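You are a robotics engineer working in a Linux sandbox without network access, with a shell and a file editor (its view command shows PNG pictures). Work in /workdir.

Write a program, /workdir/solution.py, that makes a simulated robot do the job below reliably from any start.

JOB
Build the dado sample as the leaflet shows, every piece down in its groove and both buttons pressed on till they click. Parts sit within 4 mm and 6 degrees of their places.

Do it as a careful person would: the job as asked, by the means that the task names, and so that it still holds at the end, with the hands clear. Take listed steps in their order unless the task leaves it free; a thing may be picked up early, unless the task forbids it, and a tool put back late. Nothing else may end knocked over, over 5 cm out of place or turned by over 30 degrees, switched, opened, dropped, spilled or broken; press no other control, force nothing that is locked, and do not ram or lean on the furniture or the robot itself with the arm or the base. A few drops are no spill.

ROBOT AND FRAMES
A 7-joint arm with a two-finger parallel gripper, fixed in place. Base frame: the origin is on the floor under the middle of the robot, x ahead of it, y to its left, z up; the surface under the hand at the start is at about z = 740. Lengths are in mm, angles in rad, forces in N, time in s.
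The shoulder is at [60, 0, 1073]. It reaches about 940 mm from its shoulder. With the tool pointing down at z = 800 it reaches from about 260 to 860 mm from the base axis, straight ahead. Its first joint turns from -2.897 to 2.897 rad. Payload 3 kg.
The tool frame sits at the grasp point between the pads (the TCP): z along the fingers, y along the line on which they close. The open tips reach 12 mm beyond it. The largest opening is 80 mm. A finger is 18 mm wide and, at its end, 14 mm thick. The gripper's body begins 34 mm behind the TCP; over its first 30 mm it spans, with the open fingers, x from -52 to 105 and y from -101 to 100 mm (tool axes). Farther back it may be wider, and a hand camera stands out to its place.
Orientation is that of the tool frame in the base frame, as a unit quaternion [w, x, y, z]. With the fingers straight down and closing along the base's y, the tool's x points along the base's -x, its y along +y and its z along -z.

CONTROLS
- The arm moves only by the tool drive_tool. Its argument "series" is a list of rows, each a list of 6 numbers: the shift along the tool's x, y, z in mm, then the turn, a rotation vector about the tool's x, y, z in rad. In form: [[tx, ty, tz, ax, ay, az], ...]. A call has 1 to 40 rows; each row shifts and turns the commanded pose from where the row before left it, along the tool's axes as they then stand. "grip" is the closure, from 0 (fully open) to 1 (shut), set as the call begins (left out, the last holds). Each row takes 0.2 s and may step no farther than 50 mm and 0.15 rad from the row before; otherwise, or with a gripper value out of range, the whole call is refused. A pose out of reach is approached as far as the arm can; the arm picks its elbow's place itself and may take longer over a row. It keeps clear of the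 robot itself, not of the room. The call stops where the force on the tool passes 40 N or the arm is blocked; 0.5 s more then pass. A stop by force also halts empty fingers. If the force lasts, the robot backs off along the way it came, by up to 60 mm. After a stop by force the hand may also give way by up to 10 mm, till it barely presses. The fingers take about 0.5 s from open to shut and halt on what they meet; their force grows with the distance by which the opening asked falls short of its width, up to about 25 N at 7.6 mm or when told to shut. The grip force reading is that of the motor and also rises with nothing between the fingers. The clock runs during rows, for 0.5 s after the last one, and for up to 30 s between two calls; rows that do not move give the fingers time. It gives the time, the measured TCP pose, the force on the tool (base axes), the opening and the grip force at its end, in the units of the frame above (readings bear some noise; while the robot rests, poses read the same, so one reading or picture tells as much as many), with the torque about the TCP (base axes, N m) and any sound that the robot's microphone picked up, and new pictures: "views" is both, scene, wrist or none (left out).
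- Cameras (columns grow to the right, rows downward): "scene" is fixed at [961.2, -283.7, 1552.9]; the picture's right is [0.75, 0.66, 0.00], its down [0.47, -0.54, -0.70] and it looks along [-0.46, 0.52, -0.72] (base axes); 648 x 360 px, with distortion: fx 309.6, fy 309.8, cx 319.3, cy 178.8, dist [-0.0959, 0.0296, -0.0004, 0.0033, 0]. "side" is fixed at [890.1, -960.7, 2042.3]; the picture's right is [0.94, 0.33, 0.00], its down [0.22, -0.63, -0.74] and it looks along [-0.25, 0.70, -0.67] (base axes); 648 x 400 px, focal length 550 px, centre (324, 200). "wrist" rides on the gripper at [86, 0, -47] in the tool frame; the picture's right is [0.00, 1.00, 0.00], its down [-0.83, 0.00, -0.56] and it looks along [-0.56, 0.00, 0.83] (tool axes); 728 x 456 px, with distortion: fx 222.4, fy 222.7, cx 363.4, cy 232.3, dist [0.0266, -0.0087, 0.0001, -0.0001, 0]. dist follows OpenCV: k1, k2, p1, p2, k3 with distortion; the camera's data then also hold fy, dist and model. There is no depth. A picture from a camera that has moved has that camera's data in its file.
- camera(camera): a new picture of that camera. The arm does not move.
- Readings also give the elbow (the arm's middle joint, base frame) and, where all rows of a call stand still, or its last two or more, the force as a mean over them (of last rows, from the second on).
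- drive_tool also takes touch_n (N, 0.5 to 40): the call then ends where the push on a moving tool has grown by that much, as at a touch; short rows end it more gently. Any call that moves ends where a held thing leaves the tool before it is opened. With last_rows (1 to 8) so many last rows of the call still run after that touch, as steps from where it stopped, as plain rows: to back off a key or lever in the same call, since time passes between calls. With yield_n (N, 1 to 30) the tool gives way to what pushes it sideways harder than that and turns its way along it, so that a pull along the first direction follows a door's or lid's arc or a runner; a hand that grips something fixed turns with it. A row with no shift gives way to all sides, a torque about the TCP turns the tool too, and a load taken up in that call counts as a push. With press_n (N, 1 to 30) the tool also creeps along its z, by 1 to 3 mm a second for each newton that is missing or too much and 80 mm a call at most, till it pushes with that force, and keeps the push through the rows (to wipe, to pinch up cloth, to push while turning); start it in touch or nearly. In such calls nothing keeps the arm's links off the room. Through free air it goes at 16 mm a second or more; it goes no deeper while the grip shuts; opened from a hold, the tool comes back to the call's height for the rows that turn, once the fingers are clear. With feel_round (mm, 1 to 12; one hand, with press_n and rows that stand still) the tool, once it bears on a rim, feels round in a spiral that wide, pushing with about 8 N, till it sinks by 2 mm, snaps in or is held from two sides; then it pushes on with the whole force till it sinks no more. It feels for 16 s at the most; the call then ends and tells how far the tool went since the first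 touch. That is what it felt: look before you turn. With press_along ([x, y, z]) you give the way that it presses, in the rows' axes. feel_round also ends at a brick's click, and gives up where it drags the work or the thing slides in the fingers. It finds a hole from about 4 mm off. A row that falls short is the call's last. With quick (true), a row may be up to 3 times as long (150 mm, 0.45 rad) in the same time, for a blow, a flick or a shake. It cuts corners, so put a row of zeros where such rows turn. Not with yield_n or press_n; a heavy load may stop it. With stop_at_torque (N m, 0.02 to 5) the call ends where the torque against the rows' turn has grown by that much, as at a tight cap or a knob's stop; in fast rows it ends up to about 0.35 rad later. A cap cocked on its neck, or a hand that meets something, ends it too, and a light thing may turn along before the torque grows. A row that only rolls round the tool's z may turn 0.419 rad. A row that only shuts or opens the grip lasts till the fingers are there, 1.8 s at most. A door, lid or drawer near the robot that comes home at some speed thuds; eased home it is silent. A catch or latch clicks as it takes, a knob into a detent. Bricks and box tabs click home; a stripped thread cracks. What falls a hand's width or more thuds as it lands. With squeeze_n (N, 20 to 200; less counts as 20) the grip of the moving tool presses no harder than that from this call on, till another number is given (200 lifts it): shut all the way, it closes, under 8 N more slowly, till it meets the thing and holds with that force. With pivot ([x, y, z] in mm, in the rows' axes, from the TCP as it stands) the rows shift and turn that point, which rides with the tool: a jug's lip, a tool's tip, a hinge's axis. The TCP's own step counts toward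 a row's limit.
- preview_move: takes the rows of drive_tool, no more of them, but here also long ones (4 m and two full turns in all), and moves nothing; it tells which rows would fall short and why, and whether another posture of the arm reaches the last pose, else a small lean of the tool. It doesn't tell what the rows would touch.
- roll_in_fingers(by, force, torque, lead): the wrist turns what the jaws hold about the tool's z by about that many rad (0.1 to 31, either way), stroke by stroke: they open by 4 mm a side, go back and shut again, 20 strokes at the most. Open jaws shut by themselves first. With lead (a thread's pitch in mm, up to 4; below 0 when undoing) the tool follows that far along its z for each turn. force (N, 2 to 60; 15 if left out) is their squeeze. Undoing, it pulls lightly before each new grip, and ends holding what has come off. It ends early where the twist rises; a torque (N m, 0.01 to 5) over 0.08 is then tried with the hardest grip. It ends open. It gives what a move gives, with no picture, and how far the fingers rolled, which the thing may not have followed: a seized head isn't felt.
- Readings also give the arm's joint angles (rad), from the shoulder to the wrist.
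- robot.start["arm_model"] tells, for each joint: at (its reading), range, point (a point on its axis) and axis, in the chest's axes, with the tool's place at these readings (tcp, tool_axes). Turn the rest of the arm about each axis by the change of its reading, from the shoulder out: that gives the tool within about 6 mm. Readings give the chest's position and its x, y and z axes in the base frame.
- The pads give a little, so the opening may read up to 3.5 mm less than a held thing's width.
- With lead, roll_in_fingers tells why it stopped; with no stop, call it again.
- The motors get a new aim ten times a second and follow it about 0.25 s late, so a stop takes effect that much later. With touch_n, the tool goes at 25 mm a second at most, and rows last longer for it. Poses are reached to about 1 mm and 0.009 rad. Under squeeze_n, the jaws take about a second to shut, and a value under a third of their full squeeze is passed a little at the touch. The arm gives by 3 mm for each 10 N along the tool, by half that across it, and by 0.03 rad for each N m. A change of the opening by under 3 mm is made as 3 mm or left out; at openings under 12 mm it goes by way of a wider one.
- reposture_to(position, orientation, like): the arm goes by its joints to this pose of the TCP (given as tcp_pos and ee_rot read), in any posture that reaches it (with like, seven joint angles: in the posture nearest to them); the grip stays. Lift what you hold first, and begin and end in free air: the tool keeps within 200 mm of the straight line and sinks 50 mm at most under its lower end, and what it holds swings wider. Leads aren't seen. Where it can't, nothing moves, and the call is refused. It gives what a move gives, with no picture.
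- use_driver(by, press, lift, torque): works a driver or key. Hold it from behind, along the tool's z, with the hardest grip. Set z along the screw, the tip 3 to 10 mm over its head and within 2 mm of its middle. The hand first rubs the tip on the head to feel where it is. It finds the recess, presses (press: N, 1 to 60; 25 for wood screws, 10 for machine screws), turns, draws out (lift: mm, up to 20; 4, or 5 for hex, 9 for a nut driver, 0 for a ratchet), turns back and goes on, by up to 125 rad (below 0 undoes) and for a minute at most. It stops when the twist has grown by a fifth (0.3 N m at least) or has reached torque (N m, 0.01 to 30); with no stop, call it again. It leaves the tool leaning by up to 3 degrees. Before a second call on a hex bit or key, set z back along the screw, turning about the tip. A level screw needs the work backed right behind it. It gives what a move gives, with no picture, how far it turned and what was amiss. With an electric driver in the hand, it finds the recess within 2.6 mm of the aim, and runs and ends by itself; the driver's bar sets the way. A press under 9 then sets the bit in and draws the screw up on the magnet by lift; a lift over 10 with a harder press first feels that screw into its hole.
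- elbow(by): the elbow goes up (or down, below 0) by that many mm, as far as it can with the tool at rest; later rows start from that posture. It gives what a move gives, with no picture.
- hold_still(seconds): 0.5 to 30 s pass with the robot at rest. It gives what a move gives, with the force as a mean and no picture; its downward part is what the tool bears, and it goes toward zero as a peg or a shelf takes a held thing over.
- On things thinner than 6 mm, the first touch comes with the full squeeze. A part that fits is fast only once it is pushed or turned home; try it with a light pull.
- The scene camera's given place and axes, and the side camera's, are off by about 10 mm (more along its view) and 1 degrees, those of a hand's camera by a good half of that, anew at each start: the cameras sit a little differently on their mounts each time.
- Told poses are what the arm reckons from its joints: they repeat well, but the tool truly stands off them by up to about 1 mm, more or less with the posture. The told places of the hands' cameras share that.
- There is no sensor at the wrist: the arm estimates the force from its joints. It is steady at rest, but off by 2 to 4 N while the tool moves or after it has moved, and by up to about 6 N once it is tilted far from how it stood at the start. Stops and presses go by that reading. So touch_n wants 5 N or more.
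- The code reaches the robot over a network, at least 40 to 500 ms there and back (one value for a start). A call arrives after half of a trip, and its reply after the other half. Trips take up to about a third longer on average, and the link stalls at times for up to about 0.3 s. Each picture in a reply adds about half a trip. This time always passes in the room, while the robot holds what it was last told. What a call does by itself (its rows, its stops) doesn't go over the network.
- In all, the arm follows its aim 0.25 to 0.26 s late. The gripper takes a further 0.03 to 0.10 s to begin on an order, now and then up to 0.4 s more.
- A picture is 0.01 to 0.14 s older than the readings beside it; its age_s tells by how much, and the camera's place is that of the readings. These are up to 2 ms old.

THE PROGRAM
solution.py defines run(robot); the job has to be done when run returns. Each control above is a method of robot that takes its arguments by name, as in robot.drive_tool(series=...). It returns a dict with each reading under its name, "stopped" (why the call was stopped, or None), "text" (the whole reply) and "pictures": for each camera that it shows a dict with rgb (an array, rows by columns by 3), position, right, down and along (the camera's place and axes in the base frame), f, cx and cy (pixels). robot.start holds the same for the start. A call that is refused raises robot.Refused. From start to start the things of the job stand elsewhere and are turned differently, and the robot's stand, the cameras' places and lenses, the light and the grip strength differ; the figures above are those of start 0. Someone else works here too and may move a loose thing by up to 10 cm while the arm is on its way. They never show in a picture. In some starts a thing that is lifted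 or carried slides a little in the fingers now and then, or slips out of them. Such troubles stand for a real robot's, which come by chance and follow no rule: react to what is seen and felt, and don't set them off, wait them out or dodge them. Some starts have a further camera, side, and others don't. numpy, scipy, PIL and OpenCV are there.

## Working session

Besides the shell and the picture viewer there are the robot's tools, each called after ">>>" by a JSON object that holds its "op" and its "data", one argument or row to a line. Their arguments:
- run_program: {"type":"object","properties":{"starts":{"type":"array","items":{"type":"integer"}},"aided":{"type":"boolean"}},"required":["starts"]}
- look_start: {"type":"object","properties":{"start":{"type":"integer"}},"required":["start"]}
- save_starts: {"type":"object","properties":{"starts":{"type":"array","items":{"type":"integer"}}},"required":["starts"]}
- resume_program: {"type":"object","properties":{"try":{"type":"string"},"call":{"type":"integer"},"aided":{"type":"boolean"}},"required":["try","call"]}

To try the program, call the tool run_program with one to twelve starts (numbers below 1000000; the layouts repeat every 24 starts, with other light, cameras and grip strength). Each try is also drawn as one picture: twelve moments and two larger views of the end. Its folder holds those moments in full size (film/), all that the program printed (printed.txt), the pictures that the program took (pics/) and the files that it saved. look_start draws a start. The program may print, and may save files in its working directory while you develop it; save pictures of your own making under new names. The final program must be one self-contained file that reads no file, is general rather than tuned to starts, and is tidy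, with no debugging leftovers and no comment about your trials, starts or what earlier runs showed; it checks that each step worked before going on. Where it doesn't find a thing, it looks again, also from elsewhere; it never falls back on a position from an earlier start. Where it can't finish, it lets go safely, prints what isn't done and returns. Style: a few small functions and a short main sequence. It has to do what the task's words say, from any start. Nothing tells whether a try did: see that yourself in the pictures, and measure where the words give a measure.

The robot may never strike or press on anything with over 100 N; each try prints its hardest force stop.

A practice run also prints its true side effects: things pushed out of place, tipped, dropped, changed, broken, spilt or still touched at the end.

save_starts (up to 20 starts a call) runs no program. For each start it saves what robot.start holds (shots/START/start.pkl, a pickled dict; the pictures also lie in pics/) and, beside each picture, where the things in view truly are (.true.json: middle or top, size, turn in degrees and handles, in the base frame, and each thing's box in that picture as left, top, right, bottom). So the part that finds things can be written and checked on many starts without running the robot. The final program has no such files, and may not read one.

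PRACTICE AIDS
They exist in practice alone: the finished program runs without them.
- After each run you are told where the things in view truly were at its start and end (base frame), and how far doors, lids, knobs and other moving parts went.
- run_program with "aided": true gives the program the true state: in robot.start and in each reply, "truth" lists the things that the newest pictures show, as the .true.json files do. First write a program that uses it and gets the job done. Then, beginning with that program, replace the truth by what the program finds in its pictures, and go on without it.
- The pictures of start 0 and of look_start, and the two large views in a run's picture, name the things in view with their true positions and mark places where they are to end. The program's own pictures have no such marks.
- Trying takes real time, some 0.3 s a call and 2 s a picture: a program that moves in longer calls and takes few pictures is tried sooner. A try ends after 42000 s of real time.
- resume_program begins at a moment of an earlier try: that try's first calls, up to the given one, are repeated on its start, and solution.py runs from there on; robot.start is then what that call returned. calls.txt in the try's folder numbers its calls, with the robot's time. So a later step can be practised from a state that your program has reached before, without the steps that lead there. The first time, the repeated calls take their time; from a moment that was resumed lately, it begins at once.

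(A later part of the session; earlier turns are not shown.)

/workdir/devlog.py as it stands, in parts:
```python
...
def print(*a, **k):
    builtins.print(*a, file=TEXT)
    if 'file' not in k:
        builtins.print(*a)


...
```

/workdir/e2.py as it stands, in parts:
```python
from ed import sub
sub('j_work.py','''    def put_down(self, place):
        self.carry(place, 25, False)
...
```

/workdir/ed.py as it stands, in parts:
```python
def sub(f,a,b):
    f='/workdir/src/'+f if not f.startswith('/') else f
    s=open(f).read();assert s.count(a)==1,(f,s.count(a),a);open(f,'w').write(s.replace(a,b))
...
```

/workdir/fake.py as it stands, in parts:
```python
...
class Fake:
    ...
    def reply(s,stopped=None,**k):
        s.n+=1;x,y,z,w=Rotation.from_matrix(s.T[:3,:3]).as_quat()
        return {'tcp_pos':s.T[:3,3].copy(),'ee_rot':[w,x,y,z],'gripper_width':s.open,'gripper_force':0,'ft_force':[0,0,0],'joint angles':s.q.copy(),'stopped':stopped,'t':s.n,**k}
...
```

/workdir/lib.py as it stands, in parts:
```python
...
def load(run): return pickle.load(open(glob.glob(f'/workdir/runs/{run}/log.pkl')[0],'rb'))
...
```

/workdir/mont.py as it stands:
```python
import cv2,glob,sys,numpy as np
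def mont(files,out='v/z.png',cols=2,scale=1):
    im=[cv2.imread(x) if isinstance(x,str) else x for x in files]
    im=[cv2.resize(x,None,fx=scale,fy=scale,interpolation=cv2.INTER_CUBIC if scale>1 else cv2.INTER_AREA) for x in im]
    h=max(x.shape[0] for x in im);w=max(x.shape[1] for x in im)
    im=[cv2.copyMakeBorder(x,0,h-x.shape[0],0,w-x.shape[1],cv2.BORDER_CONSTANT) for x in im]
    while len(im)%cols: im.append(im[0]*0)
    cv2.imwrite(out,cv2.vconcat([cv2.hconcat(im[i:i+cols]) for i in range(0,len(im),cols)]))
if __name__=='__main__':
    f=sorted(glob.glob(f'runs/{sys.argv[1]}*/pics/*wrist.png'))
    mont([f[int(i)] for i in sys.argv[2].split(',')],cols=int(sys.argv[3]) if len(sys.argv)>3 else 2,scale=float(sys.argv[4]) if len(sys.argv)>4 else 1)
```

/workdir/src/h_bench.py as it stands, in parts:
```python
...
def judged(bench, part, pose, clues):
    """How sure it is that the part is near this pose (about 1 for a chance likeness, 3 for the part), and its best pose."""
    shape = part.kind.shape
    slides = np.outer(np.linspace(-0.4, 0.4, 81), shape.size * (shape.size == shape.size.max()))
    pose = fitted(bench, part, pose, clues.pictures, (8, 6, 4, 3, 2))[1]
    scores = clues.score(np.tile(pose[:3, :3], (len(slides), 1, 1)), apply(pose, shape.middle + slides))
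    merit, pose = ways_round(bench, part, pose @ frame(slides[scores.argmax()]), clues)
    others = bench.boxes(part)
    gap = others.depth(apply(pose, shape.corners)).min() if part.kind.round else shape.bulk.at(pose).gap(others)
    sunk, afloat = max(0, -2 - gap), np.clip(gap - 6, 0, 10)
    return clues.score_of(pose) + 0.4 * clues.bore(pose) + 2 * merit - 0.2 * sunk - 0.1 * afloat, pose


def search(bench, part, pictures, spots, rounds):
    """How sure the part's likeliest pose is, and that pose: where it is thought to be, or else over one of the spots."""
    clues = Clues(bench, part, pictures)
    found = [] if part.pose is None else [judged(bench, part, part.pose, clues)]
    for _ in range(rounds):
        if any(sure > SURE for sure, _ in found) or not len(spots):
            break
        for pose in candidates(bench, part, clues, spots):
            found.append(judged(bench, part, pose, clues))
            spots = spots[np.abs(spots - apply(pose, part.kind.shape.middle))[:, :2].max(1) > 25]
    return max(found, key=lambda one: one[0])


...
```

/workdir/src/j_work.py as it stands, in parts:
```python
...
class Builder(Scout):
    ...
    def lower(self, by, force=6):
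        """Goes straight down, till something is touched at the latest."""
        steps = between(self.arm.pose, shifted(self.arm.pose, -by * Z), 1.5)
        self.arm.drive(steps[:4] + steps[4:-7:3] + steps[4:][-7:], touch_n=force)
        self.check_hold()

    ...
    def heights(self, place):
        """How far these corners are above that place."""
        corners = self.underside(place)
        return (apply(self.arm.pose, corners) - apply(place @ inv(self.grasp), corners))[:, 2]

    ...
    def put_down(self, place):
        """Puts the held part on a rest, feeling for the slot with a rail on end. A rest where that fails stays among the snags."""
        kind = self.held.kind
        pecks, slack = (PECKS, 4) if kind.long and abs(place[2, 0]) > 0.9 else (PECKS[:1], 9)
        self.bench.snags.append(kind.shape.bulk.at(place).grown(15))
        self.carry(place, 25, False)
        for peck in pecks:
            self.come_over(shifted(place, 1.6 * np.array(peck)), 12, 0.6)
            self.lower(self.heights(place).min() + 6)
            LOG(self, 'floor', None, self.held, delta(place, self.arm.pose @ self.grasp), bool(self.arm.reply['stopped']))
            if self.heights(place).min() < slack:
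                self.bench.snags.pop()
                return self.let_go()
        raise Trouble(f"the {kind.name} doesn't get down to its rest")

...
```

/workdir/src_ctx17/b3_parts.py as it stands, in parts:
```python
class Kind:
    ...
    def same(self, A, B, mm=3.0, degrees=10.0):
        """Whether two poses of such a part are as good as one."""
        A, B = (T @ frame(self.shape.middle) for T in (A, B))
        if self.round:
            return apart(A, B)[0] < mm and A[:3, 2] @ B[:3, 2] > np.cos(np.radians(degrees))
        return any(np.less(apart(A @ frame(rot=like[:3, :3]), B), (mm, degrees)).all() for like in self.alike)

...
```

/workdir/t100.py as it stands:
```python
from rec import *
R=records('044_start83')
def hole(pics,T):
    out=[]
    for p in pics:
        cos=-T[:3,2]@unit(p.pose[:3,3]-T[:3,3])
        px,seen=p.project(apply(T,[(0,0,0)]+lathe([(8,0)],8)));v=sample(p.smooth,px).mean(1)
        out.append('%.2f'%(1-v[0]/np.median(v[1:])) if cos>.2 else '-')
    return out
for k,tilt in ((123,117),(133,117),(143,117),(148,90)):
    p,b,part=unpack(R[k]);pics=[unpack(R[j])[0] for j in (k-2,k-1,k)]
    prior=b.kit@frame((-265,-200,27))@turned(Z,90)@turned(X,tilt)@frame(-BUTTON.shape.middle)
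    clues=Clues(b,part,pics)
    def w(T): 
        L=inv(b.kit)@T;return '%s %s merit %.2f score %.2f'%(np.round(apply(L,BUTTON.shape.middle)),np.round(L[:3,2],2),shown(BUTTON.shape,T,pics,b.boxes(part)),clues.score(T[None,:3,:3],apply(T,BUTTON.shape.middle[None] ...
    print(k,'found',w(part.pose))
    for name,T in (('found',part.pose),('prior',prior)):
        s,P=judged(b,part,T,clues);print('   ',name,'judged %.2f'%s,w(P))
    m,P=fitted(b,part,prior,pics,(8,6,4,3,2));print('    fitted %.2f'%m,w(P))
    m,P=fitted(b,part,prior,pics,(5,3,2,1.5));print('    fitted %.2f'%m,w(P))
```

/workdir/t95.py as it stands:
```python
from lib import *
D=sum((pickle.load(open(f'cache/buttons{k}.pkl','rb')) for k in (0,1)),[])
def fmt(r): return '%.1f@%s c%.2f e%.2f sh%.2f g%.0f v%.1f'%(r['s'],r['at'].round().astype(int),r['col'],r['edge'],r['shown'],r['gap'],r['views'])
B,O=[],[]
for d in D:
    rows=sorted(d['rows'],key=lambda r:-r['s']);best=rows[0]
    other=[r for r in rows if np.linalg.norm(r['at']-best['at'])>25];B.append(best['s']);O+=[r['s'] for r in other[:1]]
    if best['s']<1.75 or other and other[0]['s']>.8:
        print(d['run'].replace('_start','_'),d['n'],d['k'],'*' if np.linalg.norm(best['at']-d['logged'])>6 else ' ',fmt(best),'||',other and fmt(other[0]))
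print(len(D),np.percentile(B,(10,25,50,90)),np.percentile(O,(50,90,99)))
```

```bash
cd /workdir && grep -h -c "floor" runs/04[034]_start*/log.txt | paste -sd+ | bc; grep "floor.*False" runs/03[89]_start*/log.txt runs/04[034]_start*/log.txt | cut -c1-150; echo; grep -E "peck .* False" runs/04[034]_start*/log.txt | awk '{print $5,$6}' | sort | uniq -c | sort -rn | head -20; ps aux | grep t90 | head -3; python t95.py | tail -40
```

```text
runs/043_start59/log.txt:1369 1342    floor beadb [0.0 0.6 -2.8|4 -3 1] False
runs/044_start89/log.txt:3116 2158    floor butto [0.3 1.7 -4.3|0 -1 4] False
runs/044_start90/log.txt:2396 2220    floor top r [6.9 0.4 1.0|2 4 -2] False

    217 122 [0.
     70 post 38
     56 140 [0.
     48 plint 138
     35 r 28
     27 beadb 122
     24 12 [0.
     23 138 [0.
     13 beadb 140
      4 r 14
      4 28 [0.
      4 122 [0.7
      3 beadb 12
      2 post 22
      2 plint 10
      1 38 [0.7
      1 38 [0.
      1 140 [0.7
      1 140 [-1.2
      1 140 [-0.7
agent    22362  0.0  0.0   4320  2700 ?        S    01:35   0:00 grep t90
038_43 14 3   3.1@[135 105  -3] c0.50 e0.50 sh0.55 g0 v3.0 || 1.5@[233 180 154] c0.08 e0.73 sh0.17 g129 v1.0
039_70 197 3   2.9@[ 327 -141    9] c0.51 e0.50 sh0.45 g-0 v3.0 || 1.1@[ 290 -319    7] c0.12 e0.31 sh0.06 g5 v1.0
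043_67 18 3   3.0@[129 108  -3] c0.51 e0.51 sh0.49 g1 v3.0 || 0.9@[234 259 123] c-0.13 e0.64 sh0.20 g121 v1.0
043_73 15 3   3.5@[376 126  -3] c0.52 e0.57 sh0.61 g0 v3.0 || 0.9@[275 241 120] c-0.10 e0.67 sh0.18 g121 v1.6
044_83 14 3   3.2@[309  92  -3] c0.32 e0.53 sh0.64 g0 v3.0 || 1.1@[294 196 113] c-0.08 e0.64 sh0.22 g114 v2.1
044_89 153 3   2.4@[   8 -159    9] c0.55 e0.42 sh0.29 g-0 v3.0 || 1.1@[  16 -329   16] c0.14 e0.56 sh0.06 g14 v1.0
038_37 132 3   2.6@[  -8 -159   11] c0.63 e0.34 sh0.27 g0 v3.0 || 1.4@[   2 -345    2] c0.14 e0.50 sh0.11 g10 v1.0
038_37 137 3   1.7@[ 264 -200   27] c0.39 e0.31 sh0.21 g-1 v3.0 || -1.3@[271 -80  11] c-0.61 e0.07 sh0.12 g-2 v1.4
040_59 153 3 * 1.9@[  -6 -154   11] c0.70 e0.27 sh0.22 g-0 v3.0 || 1.5@[   1 -323   11] c0.11 e0.55 sh0.09 g9 v1.0
040_59 159 3 * 2.0@[  -5 -154    9] c0.61 e0.36 sh0.15 g-0 v3.0 || 1.2@[  -6 -327   15] c0.14 e0.55 sh0.07 g13 v1.0
040_59 165 3 * 1.9@[  -5 -153    9] c0.59 e0.35 sh0.14 g-0 v3.0 || 1.7@[   0 -337    3] c0.14 e0.50 sh0.07 g6 v1.0
040_59 171 3 * 1.9@[  -5 -153    9] c0.65 e0.33 sh0.14 g-0 v3.0 || 1.9@[  -2 -333    6] c0.11 e0.54 sh0.11 g5 v1.0
040_59 177 3 * 2.1@[  -5 -154    9] c0.61 e0.37 sh0.20 g-0 v3.0 || 1.1@[  -4 -330    6] c0.12 e0.29 sh0.10 g6 v1.0
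040_59 183 3 * 1.9@[  -5 -155    9] c0.49 e0.38 sh0.16 g-0 v3.0 || 1.6@[  19 -342    7] c0.14 e0.57 sh0.12 g11 v1.0
040_59 192 3 * 1.7@[  -6 -154   11] c0.78 e0.17 sh0.20 g-0 v2.9 || -0.0@[-153  -59   14] c-0.80 e0.73 sh0.17 g-4 v2.7
040_59 195 3 * 2.3@[  -7 -153    9] c0.37 e0.50 sh0.22 g-0 v2.0 || 1.8@[ -36 -154   19] c0.19 e0.45 sh0.18 g6 v2.0
040_59 198 3 * 2.6@[  -5 -154   11] c0.75 e0.42 sh0.29 g0 v3.0 || 1.1@[ 69 -61  38] c-0.64 e0.83 sh0.21 g-1 v1.8
040_59 204 3   2.9@[  -5 -154   10] c0.71 e0.49 sh0.40 g-1 v3.0 || 0.8@[ 66 -60  36] c-0.53 e0.66 sh0.16 g-2 v1.0
040_59 222 3 * 1.6@[ 270 -139   18] c0.36 e0.46 sh0.19 g-4 v2.9 || -0.3@[130  19 184] c-0.28 e0.11 sh0.08 g-3 v0.9
040_59 225 3 * 1.6@[149  12 186] c-0.20 e0.58 sh0.12 g-2 v0.9 || 0.4@[113  16 193] c-0.28 e0.27 sh0.13 g4 v1.0
040_59 228 3 * 1.4@[289 282 129] c-0.20 e0.83 sh0.25 g127 v3.0 || 0.8@[276 241 163] c-0.35 e0.80 sh0.23 g161 v3.0
040_59 231 3 * 0.3@[243 304 114] c-0.33 e0.63 sh0.21 g115 v3.0 || 0.0@[247 250 150] c-0.46 e0.65 sh0.20 g149 v3.0
040_59 234 3   0.7@[266 216 142] c-0.34 e0.74 sh0.19 g140 v3.0 || 0.6@[242 286 115] c-0.27 e0.62 sh0.27 g114 v3.0
040_59 237 3 * 1.0@[264 264 120] c-0.08 e0.60 sh0.23 g120 v3.0 || 0.6@[248 249 136] c-0.30 e0.66 sh0.20 g135 v3.0
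040_59 240 3 * 0.4@[245 292 115] c-0.25 e0.55 sh0.22 g113 v3.0 || 0.2@[259 240 134] c-0.42 e0.66 sh0.20 g135 v3.0
040_59 243 3   0.4@[279 275 117] c-0.35 e0.63 sh0.29 g118 v3.0 || -0.2@[214 284 132] c-0.34 e0.44 sh0.20 g131 v3.0
040_59 246 3 * 0.8@[248 312 103] c-0.14 e0.61 sh0.19 g104 v3.0 || 0.0@[245 283 122] c-0.41 e0.60 sh0.21 g123 v3.0
040_59 249 3   0.4@[260 236 143] c-0.42 e0.69 sh0.31 g144 v3.0 || 0.1@[307 289  79] c-0.42 e0.64 sh0.24 g77 v3.0
040_59 252 3 * 0.7@[244 284 119] c-0.28 e0.67 sh0.24 g117 v3.0 || 0.2@[234 261 134] c-0.27 e0.50 sh0.20 g135 v3.0
040_59 255 3 * 0.3@[279 275 118] c-0.42 e0.65 sh0.30 g118 v3.0 || -0.1@[220 258 160] c-0.37 e0.51 sh0.23 g158 v3.0
043_61 122 3   2.3@[   1 -154   11] c0.62 e0.33 sh0.36 g0 v3.0 || 1.3@[  11 -337    8] c0.11 e0.41 sh0.19 g9 v1.0
044_88 133 3   2.4@[   0 -156    9] c0.51 e0.40 sh0.35 g-0 v3.0 || 0.9@[  17 -333    8] c0.07 e0.30 sh0.10 g8 v1.0
225 [1.94 2.43 2.9  3.42] [-0.31  0.64  1.71]bash: bc: command not found
```

```bash
cd /workdir && cat > t105.py <<'E'
from lib import *
D=sum((pickle.load(open(f'cache/buttons{k}.pkl','rb')) for k in (0,1)),[])
for name,f in (('0.4',lambda r:r['s']),('0',lambda r:r['s']-.4*r['bore']),('.15',lambda r:r['s']-.25*r['bore']),('views',lambda r:r['s']-.4*r['bore']+.4*r['bore']*min(1,r['views']/3)*(r['gap']<6)),
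               ('0+one view',lambda r:r['s']-.4*r['bore']-.4*(r['views']<1.5))):
    B,O,wrong=[],[],[]
    for d in D:
        if d['run']=='040_start59' and d['n']>=222: continue
        true=d['logged'] if not(d['run']=='040_start59' and 150<d['n']<205) else np.array((-5,-154,10))
        t=[f(r) for r in d['rows'] if np.linalg.norm(r['at']-true)<12];o=[f(r) for r in d['rows'] if np.linalg.norm(r['at']-true)>25]
        B.append(max(t or [0]));O.append(max(o or [-1]))
    print(name,'true',np.sort(B)[:8],'false',np.sort(O)[-10:])
for d in D:
    if d['run']=='044_start83' and d['n']>120 or d['run']=='044_start89' and d['n'] in(116,143,148):
        print(d['run'],d['n'],[(np.round(r['T'][:3,2],1).tolist(),round(r['s']-.4*r['bore'],2),round(r['bore'],1)) for r in d['rows'] if np.linalg.norm(r['at']-d['logged'])<12])
E
python t105.py | sed 's/np.float[0-9]*//g'
```

```text
0.4 true [-1.59  1.67  1.67  1.75  1.83  1.84  1.85  1.9 ] false [1.19 1.29 1.42 1.52 1.54 1.59 1.74 1.8  1.8  1.9 ]
0 true [-1.59  1.58  1.67  1.67  1.75  1.83  1.84  1.85] false [1.19 1.29 1.42 1.52 1.54 1.59 1.74 1.8  1.8  1.9 ]
.15 true [-1.59  1.67  1.67  1.7   1.75  1.83  1.84  1.85] false [1.19 1.29 1.42 1.52 1.54 1.59 1.74 1.8  1.8  1.9 ]
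views true [-1.59  1.67  1.67  1.75  1.83  1.84  1.85  1.9 ] false [1.19 1.29 1.42 1.52 1.54 1.59 1.74 1.8  1.8  1.9 ]
0+one view true [-1.99  1.58  1.67  1.67  1.75  1.83  1.84  1.85] false [1.02 1.11 1.12 1.14 1.14 1.19 1.34 1.5  1.8  1.8 ]
044_start83 123 [([0.7, 0.1, -0.7], (1.29), (1.0)), ([0.7, -0.0, -0.7], (0.56), (1.0)), ([0.8, -0.3, -0.5], (1.35), (1.0)), ([-0.5, -0.6, 0.6], (1.83), (0.0)), ([0.1, 0.9, 0.5], (1.46), (0.0)), ([-0.2, -1.0, 0.1], (1.36), (0.0)), ([-0.4, 0.9, 0.1], (0.94), (0.0))]
044_start83 128 [([0.0, -0.0, -1.0], (3.02), (1.0)), ([0.0, -0.0, -1.0], (3.1), (1.0)), ([0.0, -0.0, -1.0], (2.91), (1.0)), ([0.0, -0.0, -1.0], (3.07), (1.0)), ([0.0, -0.0, -1.0], (3.03), (1.0)), ([0.0, -0.0, -1.0], (2.92), (1.0)), ([-0.1, 0.4, -0.9], (2.2), (0.6)), ([0.0, -0.0, -1.0], (2.94), (1.0)), ([0.0, -0.0, -1.0], (3.02), (1.0))]
044_start83 133 [([0.8, -0.1, -0.5], (1.6), (1.0)), ([0.9, -0.2, -0.5], (1.42), (1.0)), ([-0.2, -1.0, -0.0], (1.53), (0.0)), ([-0.4, 0.9, 0.1], (0.44), (0.0)), ([0.4, -0.8, 0.5], (1.93), (0.0)), ([0.9, 0.3, -0.4], (-0.41), (1.0)), ([-0.1, -1.0, 0.0], (0.82), (0.0)), ([-0.2, -1.0, 0.2], (1.05), (0.0)), ([0.9, -0.1, -0.4], (1.03), (1.0))]
044_start83 138 [([0.0, -0.0, -1.0], (3.18), (1.0)), ([0.0, -0.0, -1.0], (3.18), (1.0)), ([0.0, -0.0, -1.0], (2.98), (1.0)), ([0.0, -0.0, -1.0], (3.01), (1.0)), ([0.0, -0.0, -1.0], (2.98), (1.0)), ([-0.2, 0.4, -0.9], (1.94), (1.0)), ([0.0, -0.0, -1.0], (1.07), (1.0)), ([0.0, -0.0, -1.0], (3.15), (1.0)), ([0.3, 0.6, -0.7], (1.01), (1.0))]
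044_start83 143 [([0.9, 0.0, -0.5], (2.13), (1.0)), ([-0.2, -1.0, 0.2], (2.05), (0.0)), ([0.9, -0.1, -0.5], (1.72), (1.0)), ([0.9, -0.0, -0.5], (2.02), (1.0)), ([-0.1, -1.0, -0.1], (0.57), (0.0)), ([-0.1, -1.0, 0.2], (1.88), (0.0)), ([0.3, -0.7, 0.7], (1.51), (0.0))]
044_start83 148 [([0.0, -1.0, 0.2], (1.97), (0.0)), ([0.9, -0.1, 0.5], (1.39), (0.0)), ([1.0, -0.0, -0.2], (1.24), (0.9)), ([-0.4, -0.8, 0.5], (1.8), (0.0)), ([1.0, -0.1, 0.0], (0.27), (0.0))]
044_start83 153 [([-0.5, 0.9, -0.0], (2.86), (0.0)), ([-0.5, 0.9, -0.0], (2.88), (0.0)), ([-0.5, 0.8, -0.0], (2.85), (0.0)), ([-0.4, 0.7, 0.6], (1.24), (0.0)), ([-0.6, 0.8, -0.0], (2.74), (0.0)), ([-0.5, 0.8, -0.0], (2.75), (0.0)), ([-0.7, -0.7, -0.0], (1.68), (0.0)), ([-0.0, 0.0, 1.0], (1.5), (0.0)), ([-0.6, 0.8, -0.0], (2.34), (0.0))]
044_start83 158 [([-1.0, 0.0, 0.1], (1.85), (0.0)), ([-0.0, -1.0, 0.1], (1.31), (0.0)), ([0.1, -0.9, 0.5], (1.79), (0.0)), ([0.4, 0.7, 0.6], (0.72), (0.0)), ([0.1, 0.9, 0.4], (0.82), (0.0)), ([-0.0, -1.0, 0.2], (1.29), (0.0)), ([0.6, 0.0, 0.8], (1.53), (0.0))]
044_start83 163 [([-0.0, 0.0, 1.0], (2.35), (0.0)), ([-0.0, 0.0, 1.0], (2.4), (0.0)), ([-0.0, 0.0, 1.0], (2.37), (0.0)), ([-0.0, 0.0, 1.0], (2.45), (0.0)), ([-0.0, 0.0, 1.0], (2.44), (0.0)), ([-0.0, 0.0, 1.0], (2.34), (0.0)), ([-0.0, 0.0, 1.0], (2.37), (0.0)), ([-0.0, 0.0, 1.0], (2.31), (0.0)), ([0.5, -0.6, 0.6], (1.01), (0.0))]
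044_start89 116 [([0.0, -0.0, -1.0], (3.03), (0.8)), ([0.0, -0.0, -1.0], (3.12), (0.8)), ([0.0, -0.0, -1.0], (3.13), (0.8)), ([0.0, -0.0, -1.0], (2.85), (0.8)), ([-0.2, 0.5, 0.8], (2.01), (0.0))]
044_start89 143 [([0.9, -0.2, -0.4], (1.55), (1.0)), ([0.9, -0.2, -0.3], (1.22), (1.0)), ([0.9, -0.1, -0.4], (1.19), (1.0)), ([-0.3, 0.9, 0.3], (1.05), (0.0)), ([0.1, 0.7, 0.7], (1.58), (0.0)), ([0.8, -0.2, -0.6], (1.16), (1.0)), ([-0.4, 0.9, 0.2], (0.76), (0.0)), ([0.9, -0.1, -0.3], (1.43), (1.0)), ([0.2, -1.0, 0.0], (0.94), (0.0))]
044_start89 148 [([-0.4, -0.9, 0.0], (2.02), (0.0)), ([-0.6, -0.8, 0.0], (1.93), (0.0)), ([-0.7, -0.8, -0.0], (1.85), (0.0)), ([0.5, 0.4, 0.7], (1.66), (0.0)), ([-0.3, -0.9, 0.0], (1.77), (0.0)), ([-0.1, -0.6, 0.8], (1.72), (0.0)), ([-0.4, -0.9, 0.0], (1.92), (0.0)), ([-0.6, -0.8, 0.0], (1.81), (0.0))]
```

```bash
cd /workdir && export OMP_NUM_THREADS=1; cat > e1.py <<'E'
from ed import sub,cut
sub('h_bench.py',"np.clip(gap - 6, 0, 10)","np.clip(gap - (3 if part.kind.round else 6), 0, 10)")
sub('h_bench.py','''    return max(found, key=lambda one: one[0])
''','''    return max(found, key=lambda one: one[0] + 0.3 * (part.pose is not None and part.kind.same(one[1], part.pose, 6, 30)))
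''')
sub('j_work.py','''            self.lower(self.heights(place).min() + 6)
''','''            self.lower(self.heights(place).min() + 6)
            if not self.arm.reply["stopped"]:
                self.lower(18)
''')
E
python e1.py && ./build.sh devlog.py tmain.py && python t100.py | grep -v fitted | cut -c1-120; time (python fake.py 0 $(seq 0 11) > o1.txt 2>&1 & python fake.py 0.03 $(seq 12 23) > o2.txt 2>&1; wait); cut -c1-160 o1.txt o2.txt | tail -60
```

```text
123 found [-267. -200.   29.] [-0.71 -0.07  0.71] merit 0.39 score 1.40['-', '-', '-']
    found judged 1.69 [-267. -200.   29.] [ 0.72  0.07 -0.69] merit 0.26 score 0.82['0.96', '0.46', '0.53']
    prior judged 2.36 [-265. -200.   28.] [ 0.85 -0.03 -0.52] merit 0.44 score 1.17['0.96', '0.94', '-']
133 found [-266. -201.   25.] [-0.06 -0.97  0.25] merit 0.28 score 1.55['-', '-', '-']
    found judged 2.00 [-265. -201.   26.] [ 0.85 -0.12 -0.52] merit 0.28 score 1.09['0.95', '0.97', '-']
    prior judged 2.43 [-265. -200.   28.] [ 0.87 -0.02 -0.49] merit 0.47 score 1.18['0.95', '0.97', '-']
143 found [-265. -200.   28.] [ 0.88  0.01 -0.48] merit 0.49 score 1.25['0.95', '0.97', '-']
    found judged 2.53 [-265. -200.   28.] [ 0.88  0.01 -0.48] merit 0.48 score 1.26['0.95', '0.97', '-']
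    prior judged 2.42 [-265. -200.   28.] [ 0.88  0.01 -0.48] merit 0.49 score 1.14['0.95', '0.97', '-']
148 found [-268. -202.   25.] [ 0.07 -0.98  0.2 ] merit 0.27 score 1.54['-', '-', '-']
    found judged 1.97 [-268. -202.   26.] [ 0.05 -0.99  0.16] merit 0.26 score 1.49['-', '-', '-']
    prior judged 1.82 [-266. -200.   26.] [1.   0.   0.04] merit 0.44 score 1.03['0.87', '-', '-']
Still running in the background as job /tmp/bash_jobs.1000/ff1966e5a2ac (pid 22399).
```

```bash
cd /workdir; cut -c1-170 o1.txt o2.txt | tail -70; cat /tmp/bash_jobs.1000/ff1966e5a2ac/stderr
```

```text
== 0 seated 18 calls 768 55s OK
== 1 seated 18 calls 738 35s shove chair|OK
== 2 seated 18 calls 761 39s OK
== 3 seated 18 calls 780 34s OK
== 4 seated 18 calls 806 48s OK|SHORT
== 5 seated 18 calls 719 37s OK
== 6 seated 18 calls 789 45s OK
== 7 seated 18 calls 744 33s OK
== 8 seated 18 calls 921 73s OK
== 9 seated 18 calls 806 38s OK
== 10 seated 18 calls 816 46s OK
== 11 seated 18 calls 985 54s OK
== 12 seated 18 calls 770 50s OK
== 13 seated 18 calls 920 48s shove chair|OK
== 14 seated 18 calls 773 38s OK
== 15 seated 18 calls 808 41s OK
== 16 seated 18 calls 900 42s DROP beadb [-232.   41.   17.] up [-0.4  0.9 -0.2]|~|OK
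Traceback (most recent call last):
  File "<string>", line 10, in run
  File "src/j_work.py", line 521, in fit
    raise Trouble(f"the {kind.name} can't be fitted")
lib.Trouble: the button can't be fitted
== 17 seated 17 calls 1217 176s DROP butto [216.   4.  11.] up [ 0. -1. -0.]|~|~there is no way to take the button|+|+|+|+|+|+|+|Giving up, as the button can't be fitted
== 18 seated 18 calls 850 44s DROP beadb [ 381. -181.   15.] up [ 0.  -1.  -0.1]|~|OK
== 19 seated 18 calls 813 36s OK
== 20 seated 18 calls 812 39s DROP post [-130.   37.   48.] up [-1. -0.  0.]|~|OK
Traceback (most recent call last):
  File "<string>", line 10, in run
  File "src/j_work.py", line 521, in fit
    raise Trouble(f"the {kind.name} can't be fitted")
lib.Trouble: the top rail can't be fitted
== 21 seated 14 calls 1282 123s DROP post [ 337. -158.   30.] up [-1.   0.  -0.1]|~|DROP post [ 143. -137.   40.] up [1.  0.2 0.1]|+|DROP plint [-130. -209.   22.] up [-0
== 22 seated 18 calls 779 36s OK
== 23 seated 18 calls 802 59s DROP beadb [-416.  -14.   10.] up [-0.2 -1.   0.2]|~|OK

real	12m14.163s
user	20m30.684s
sys	0m22.882s
```

```bash
cd /workdir && rm -rf src_ctx18 && cp -r src src_ctx18 && python mkfinal.py && cp final.py solution.py && python -m py_compile solution.py && grep -n -i -E "LOG|DEV|open\(|pickle|start [0-9]|run [0-9]" solution.py | head
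```

```text
long in_hand 28
long fit 28
attrs only stored set() | lines 1969 widest 145 over 130: 28
870:    r, g, b = np.moveaxis(np.log((picture.smooth + 8) / (board + 8)).astype(np.float32), 2, 0)
1246:        flat = cv2.morphologyEx(grid[..., 2], cv2.MORPH_GRADIENT, footprint, borderValue=0).ravel() < 1
```

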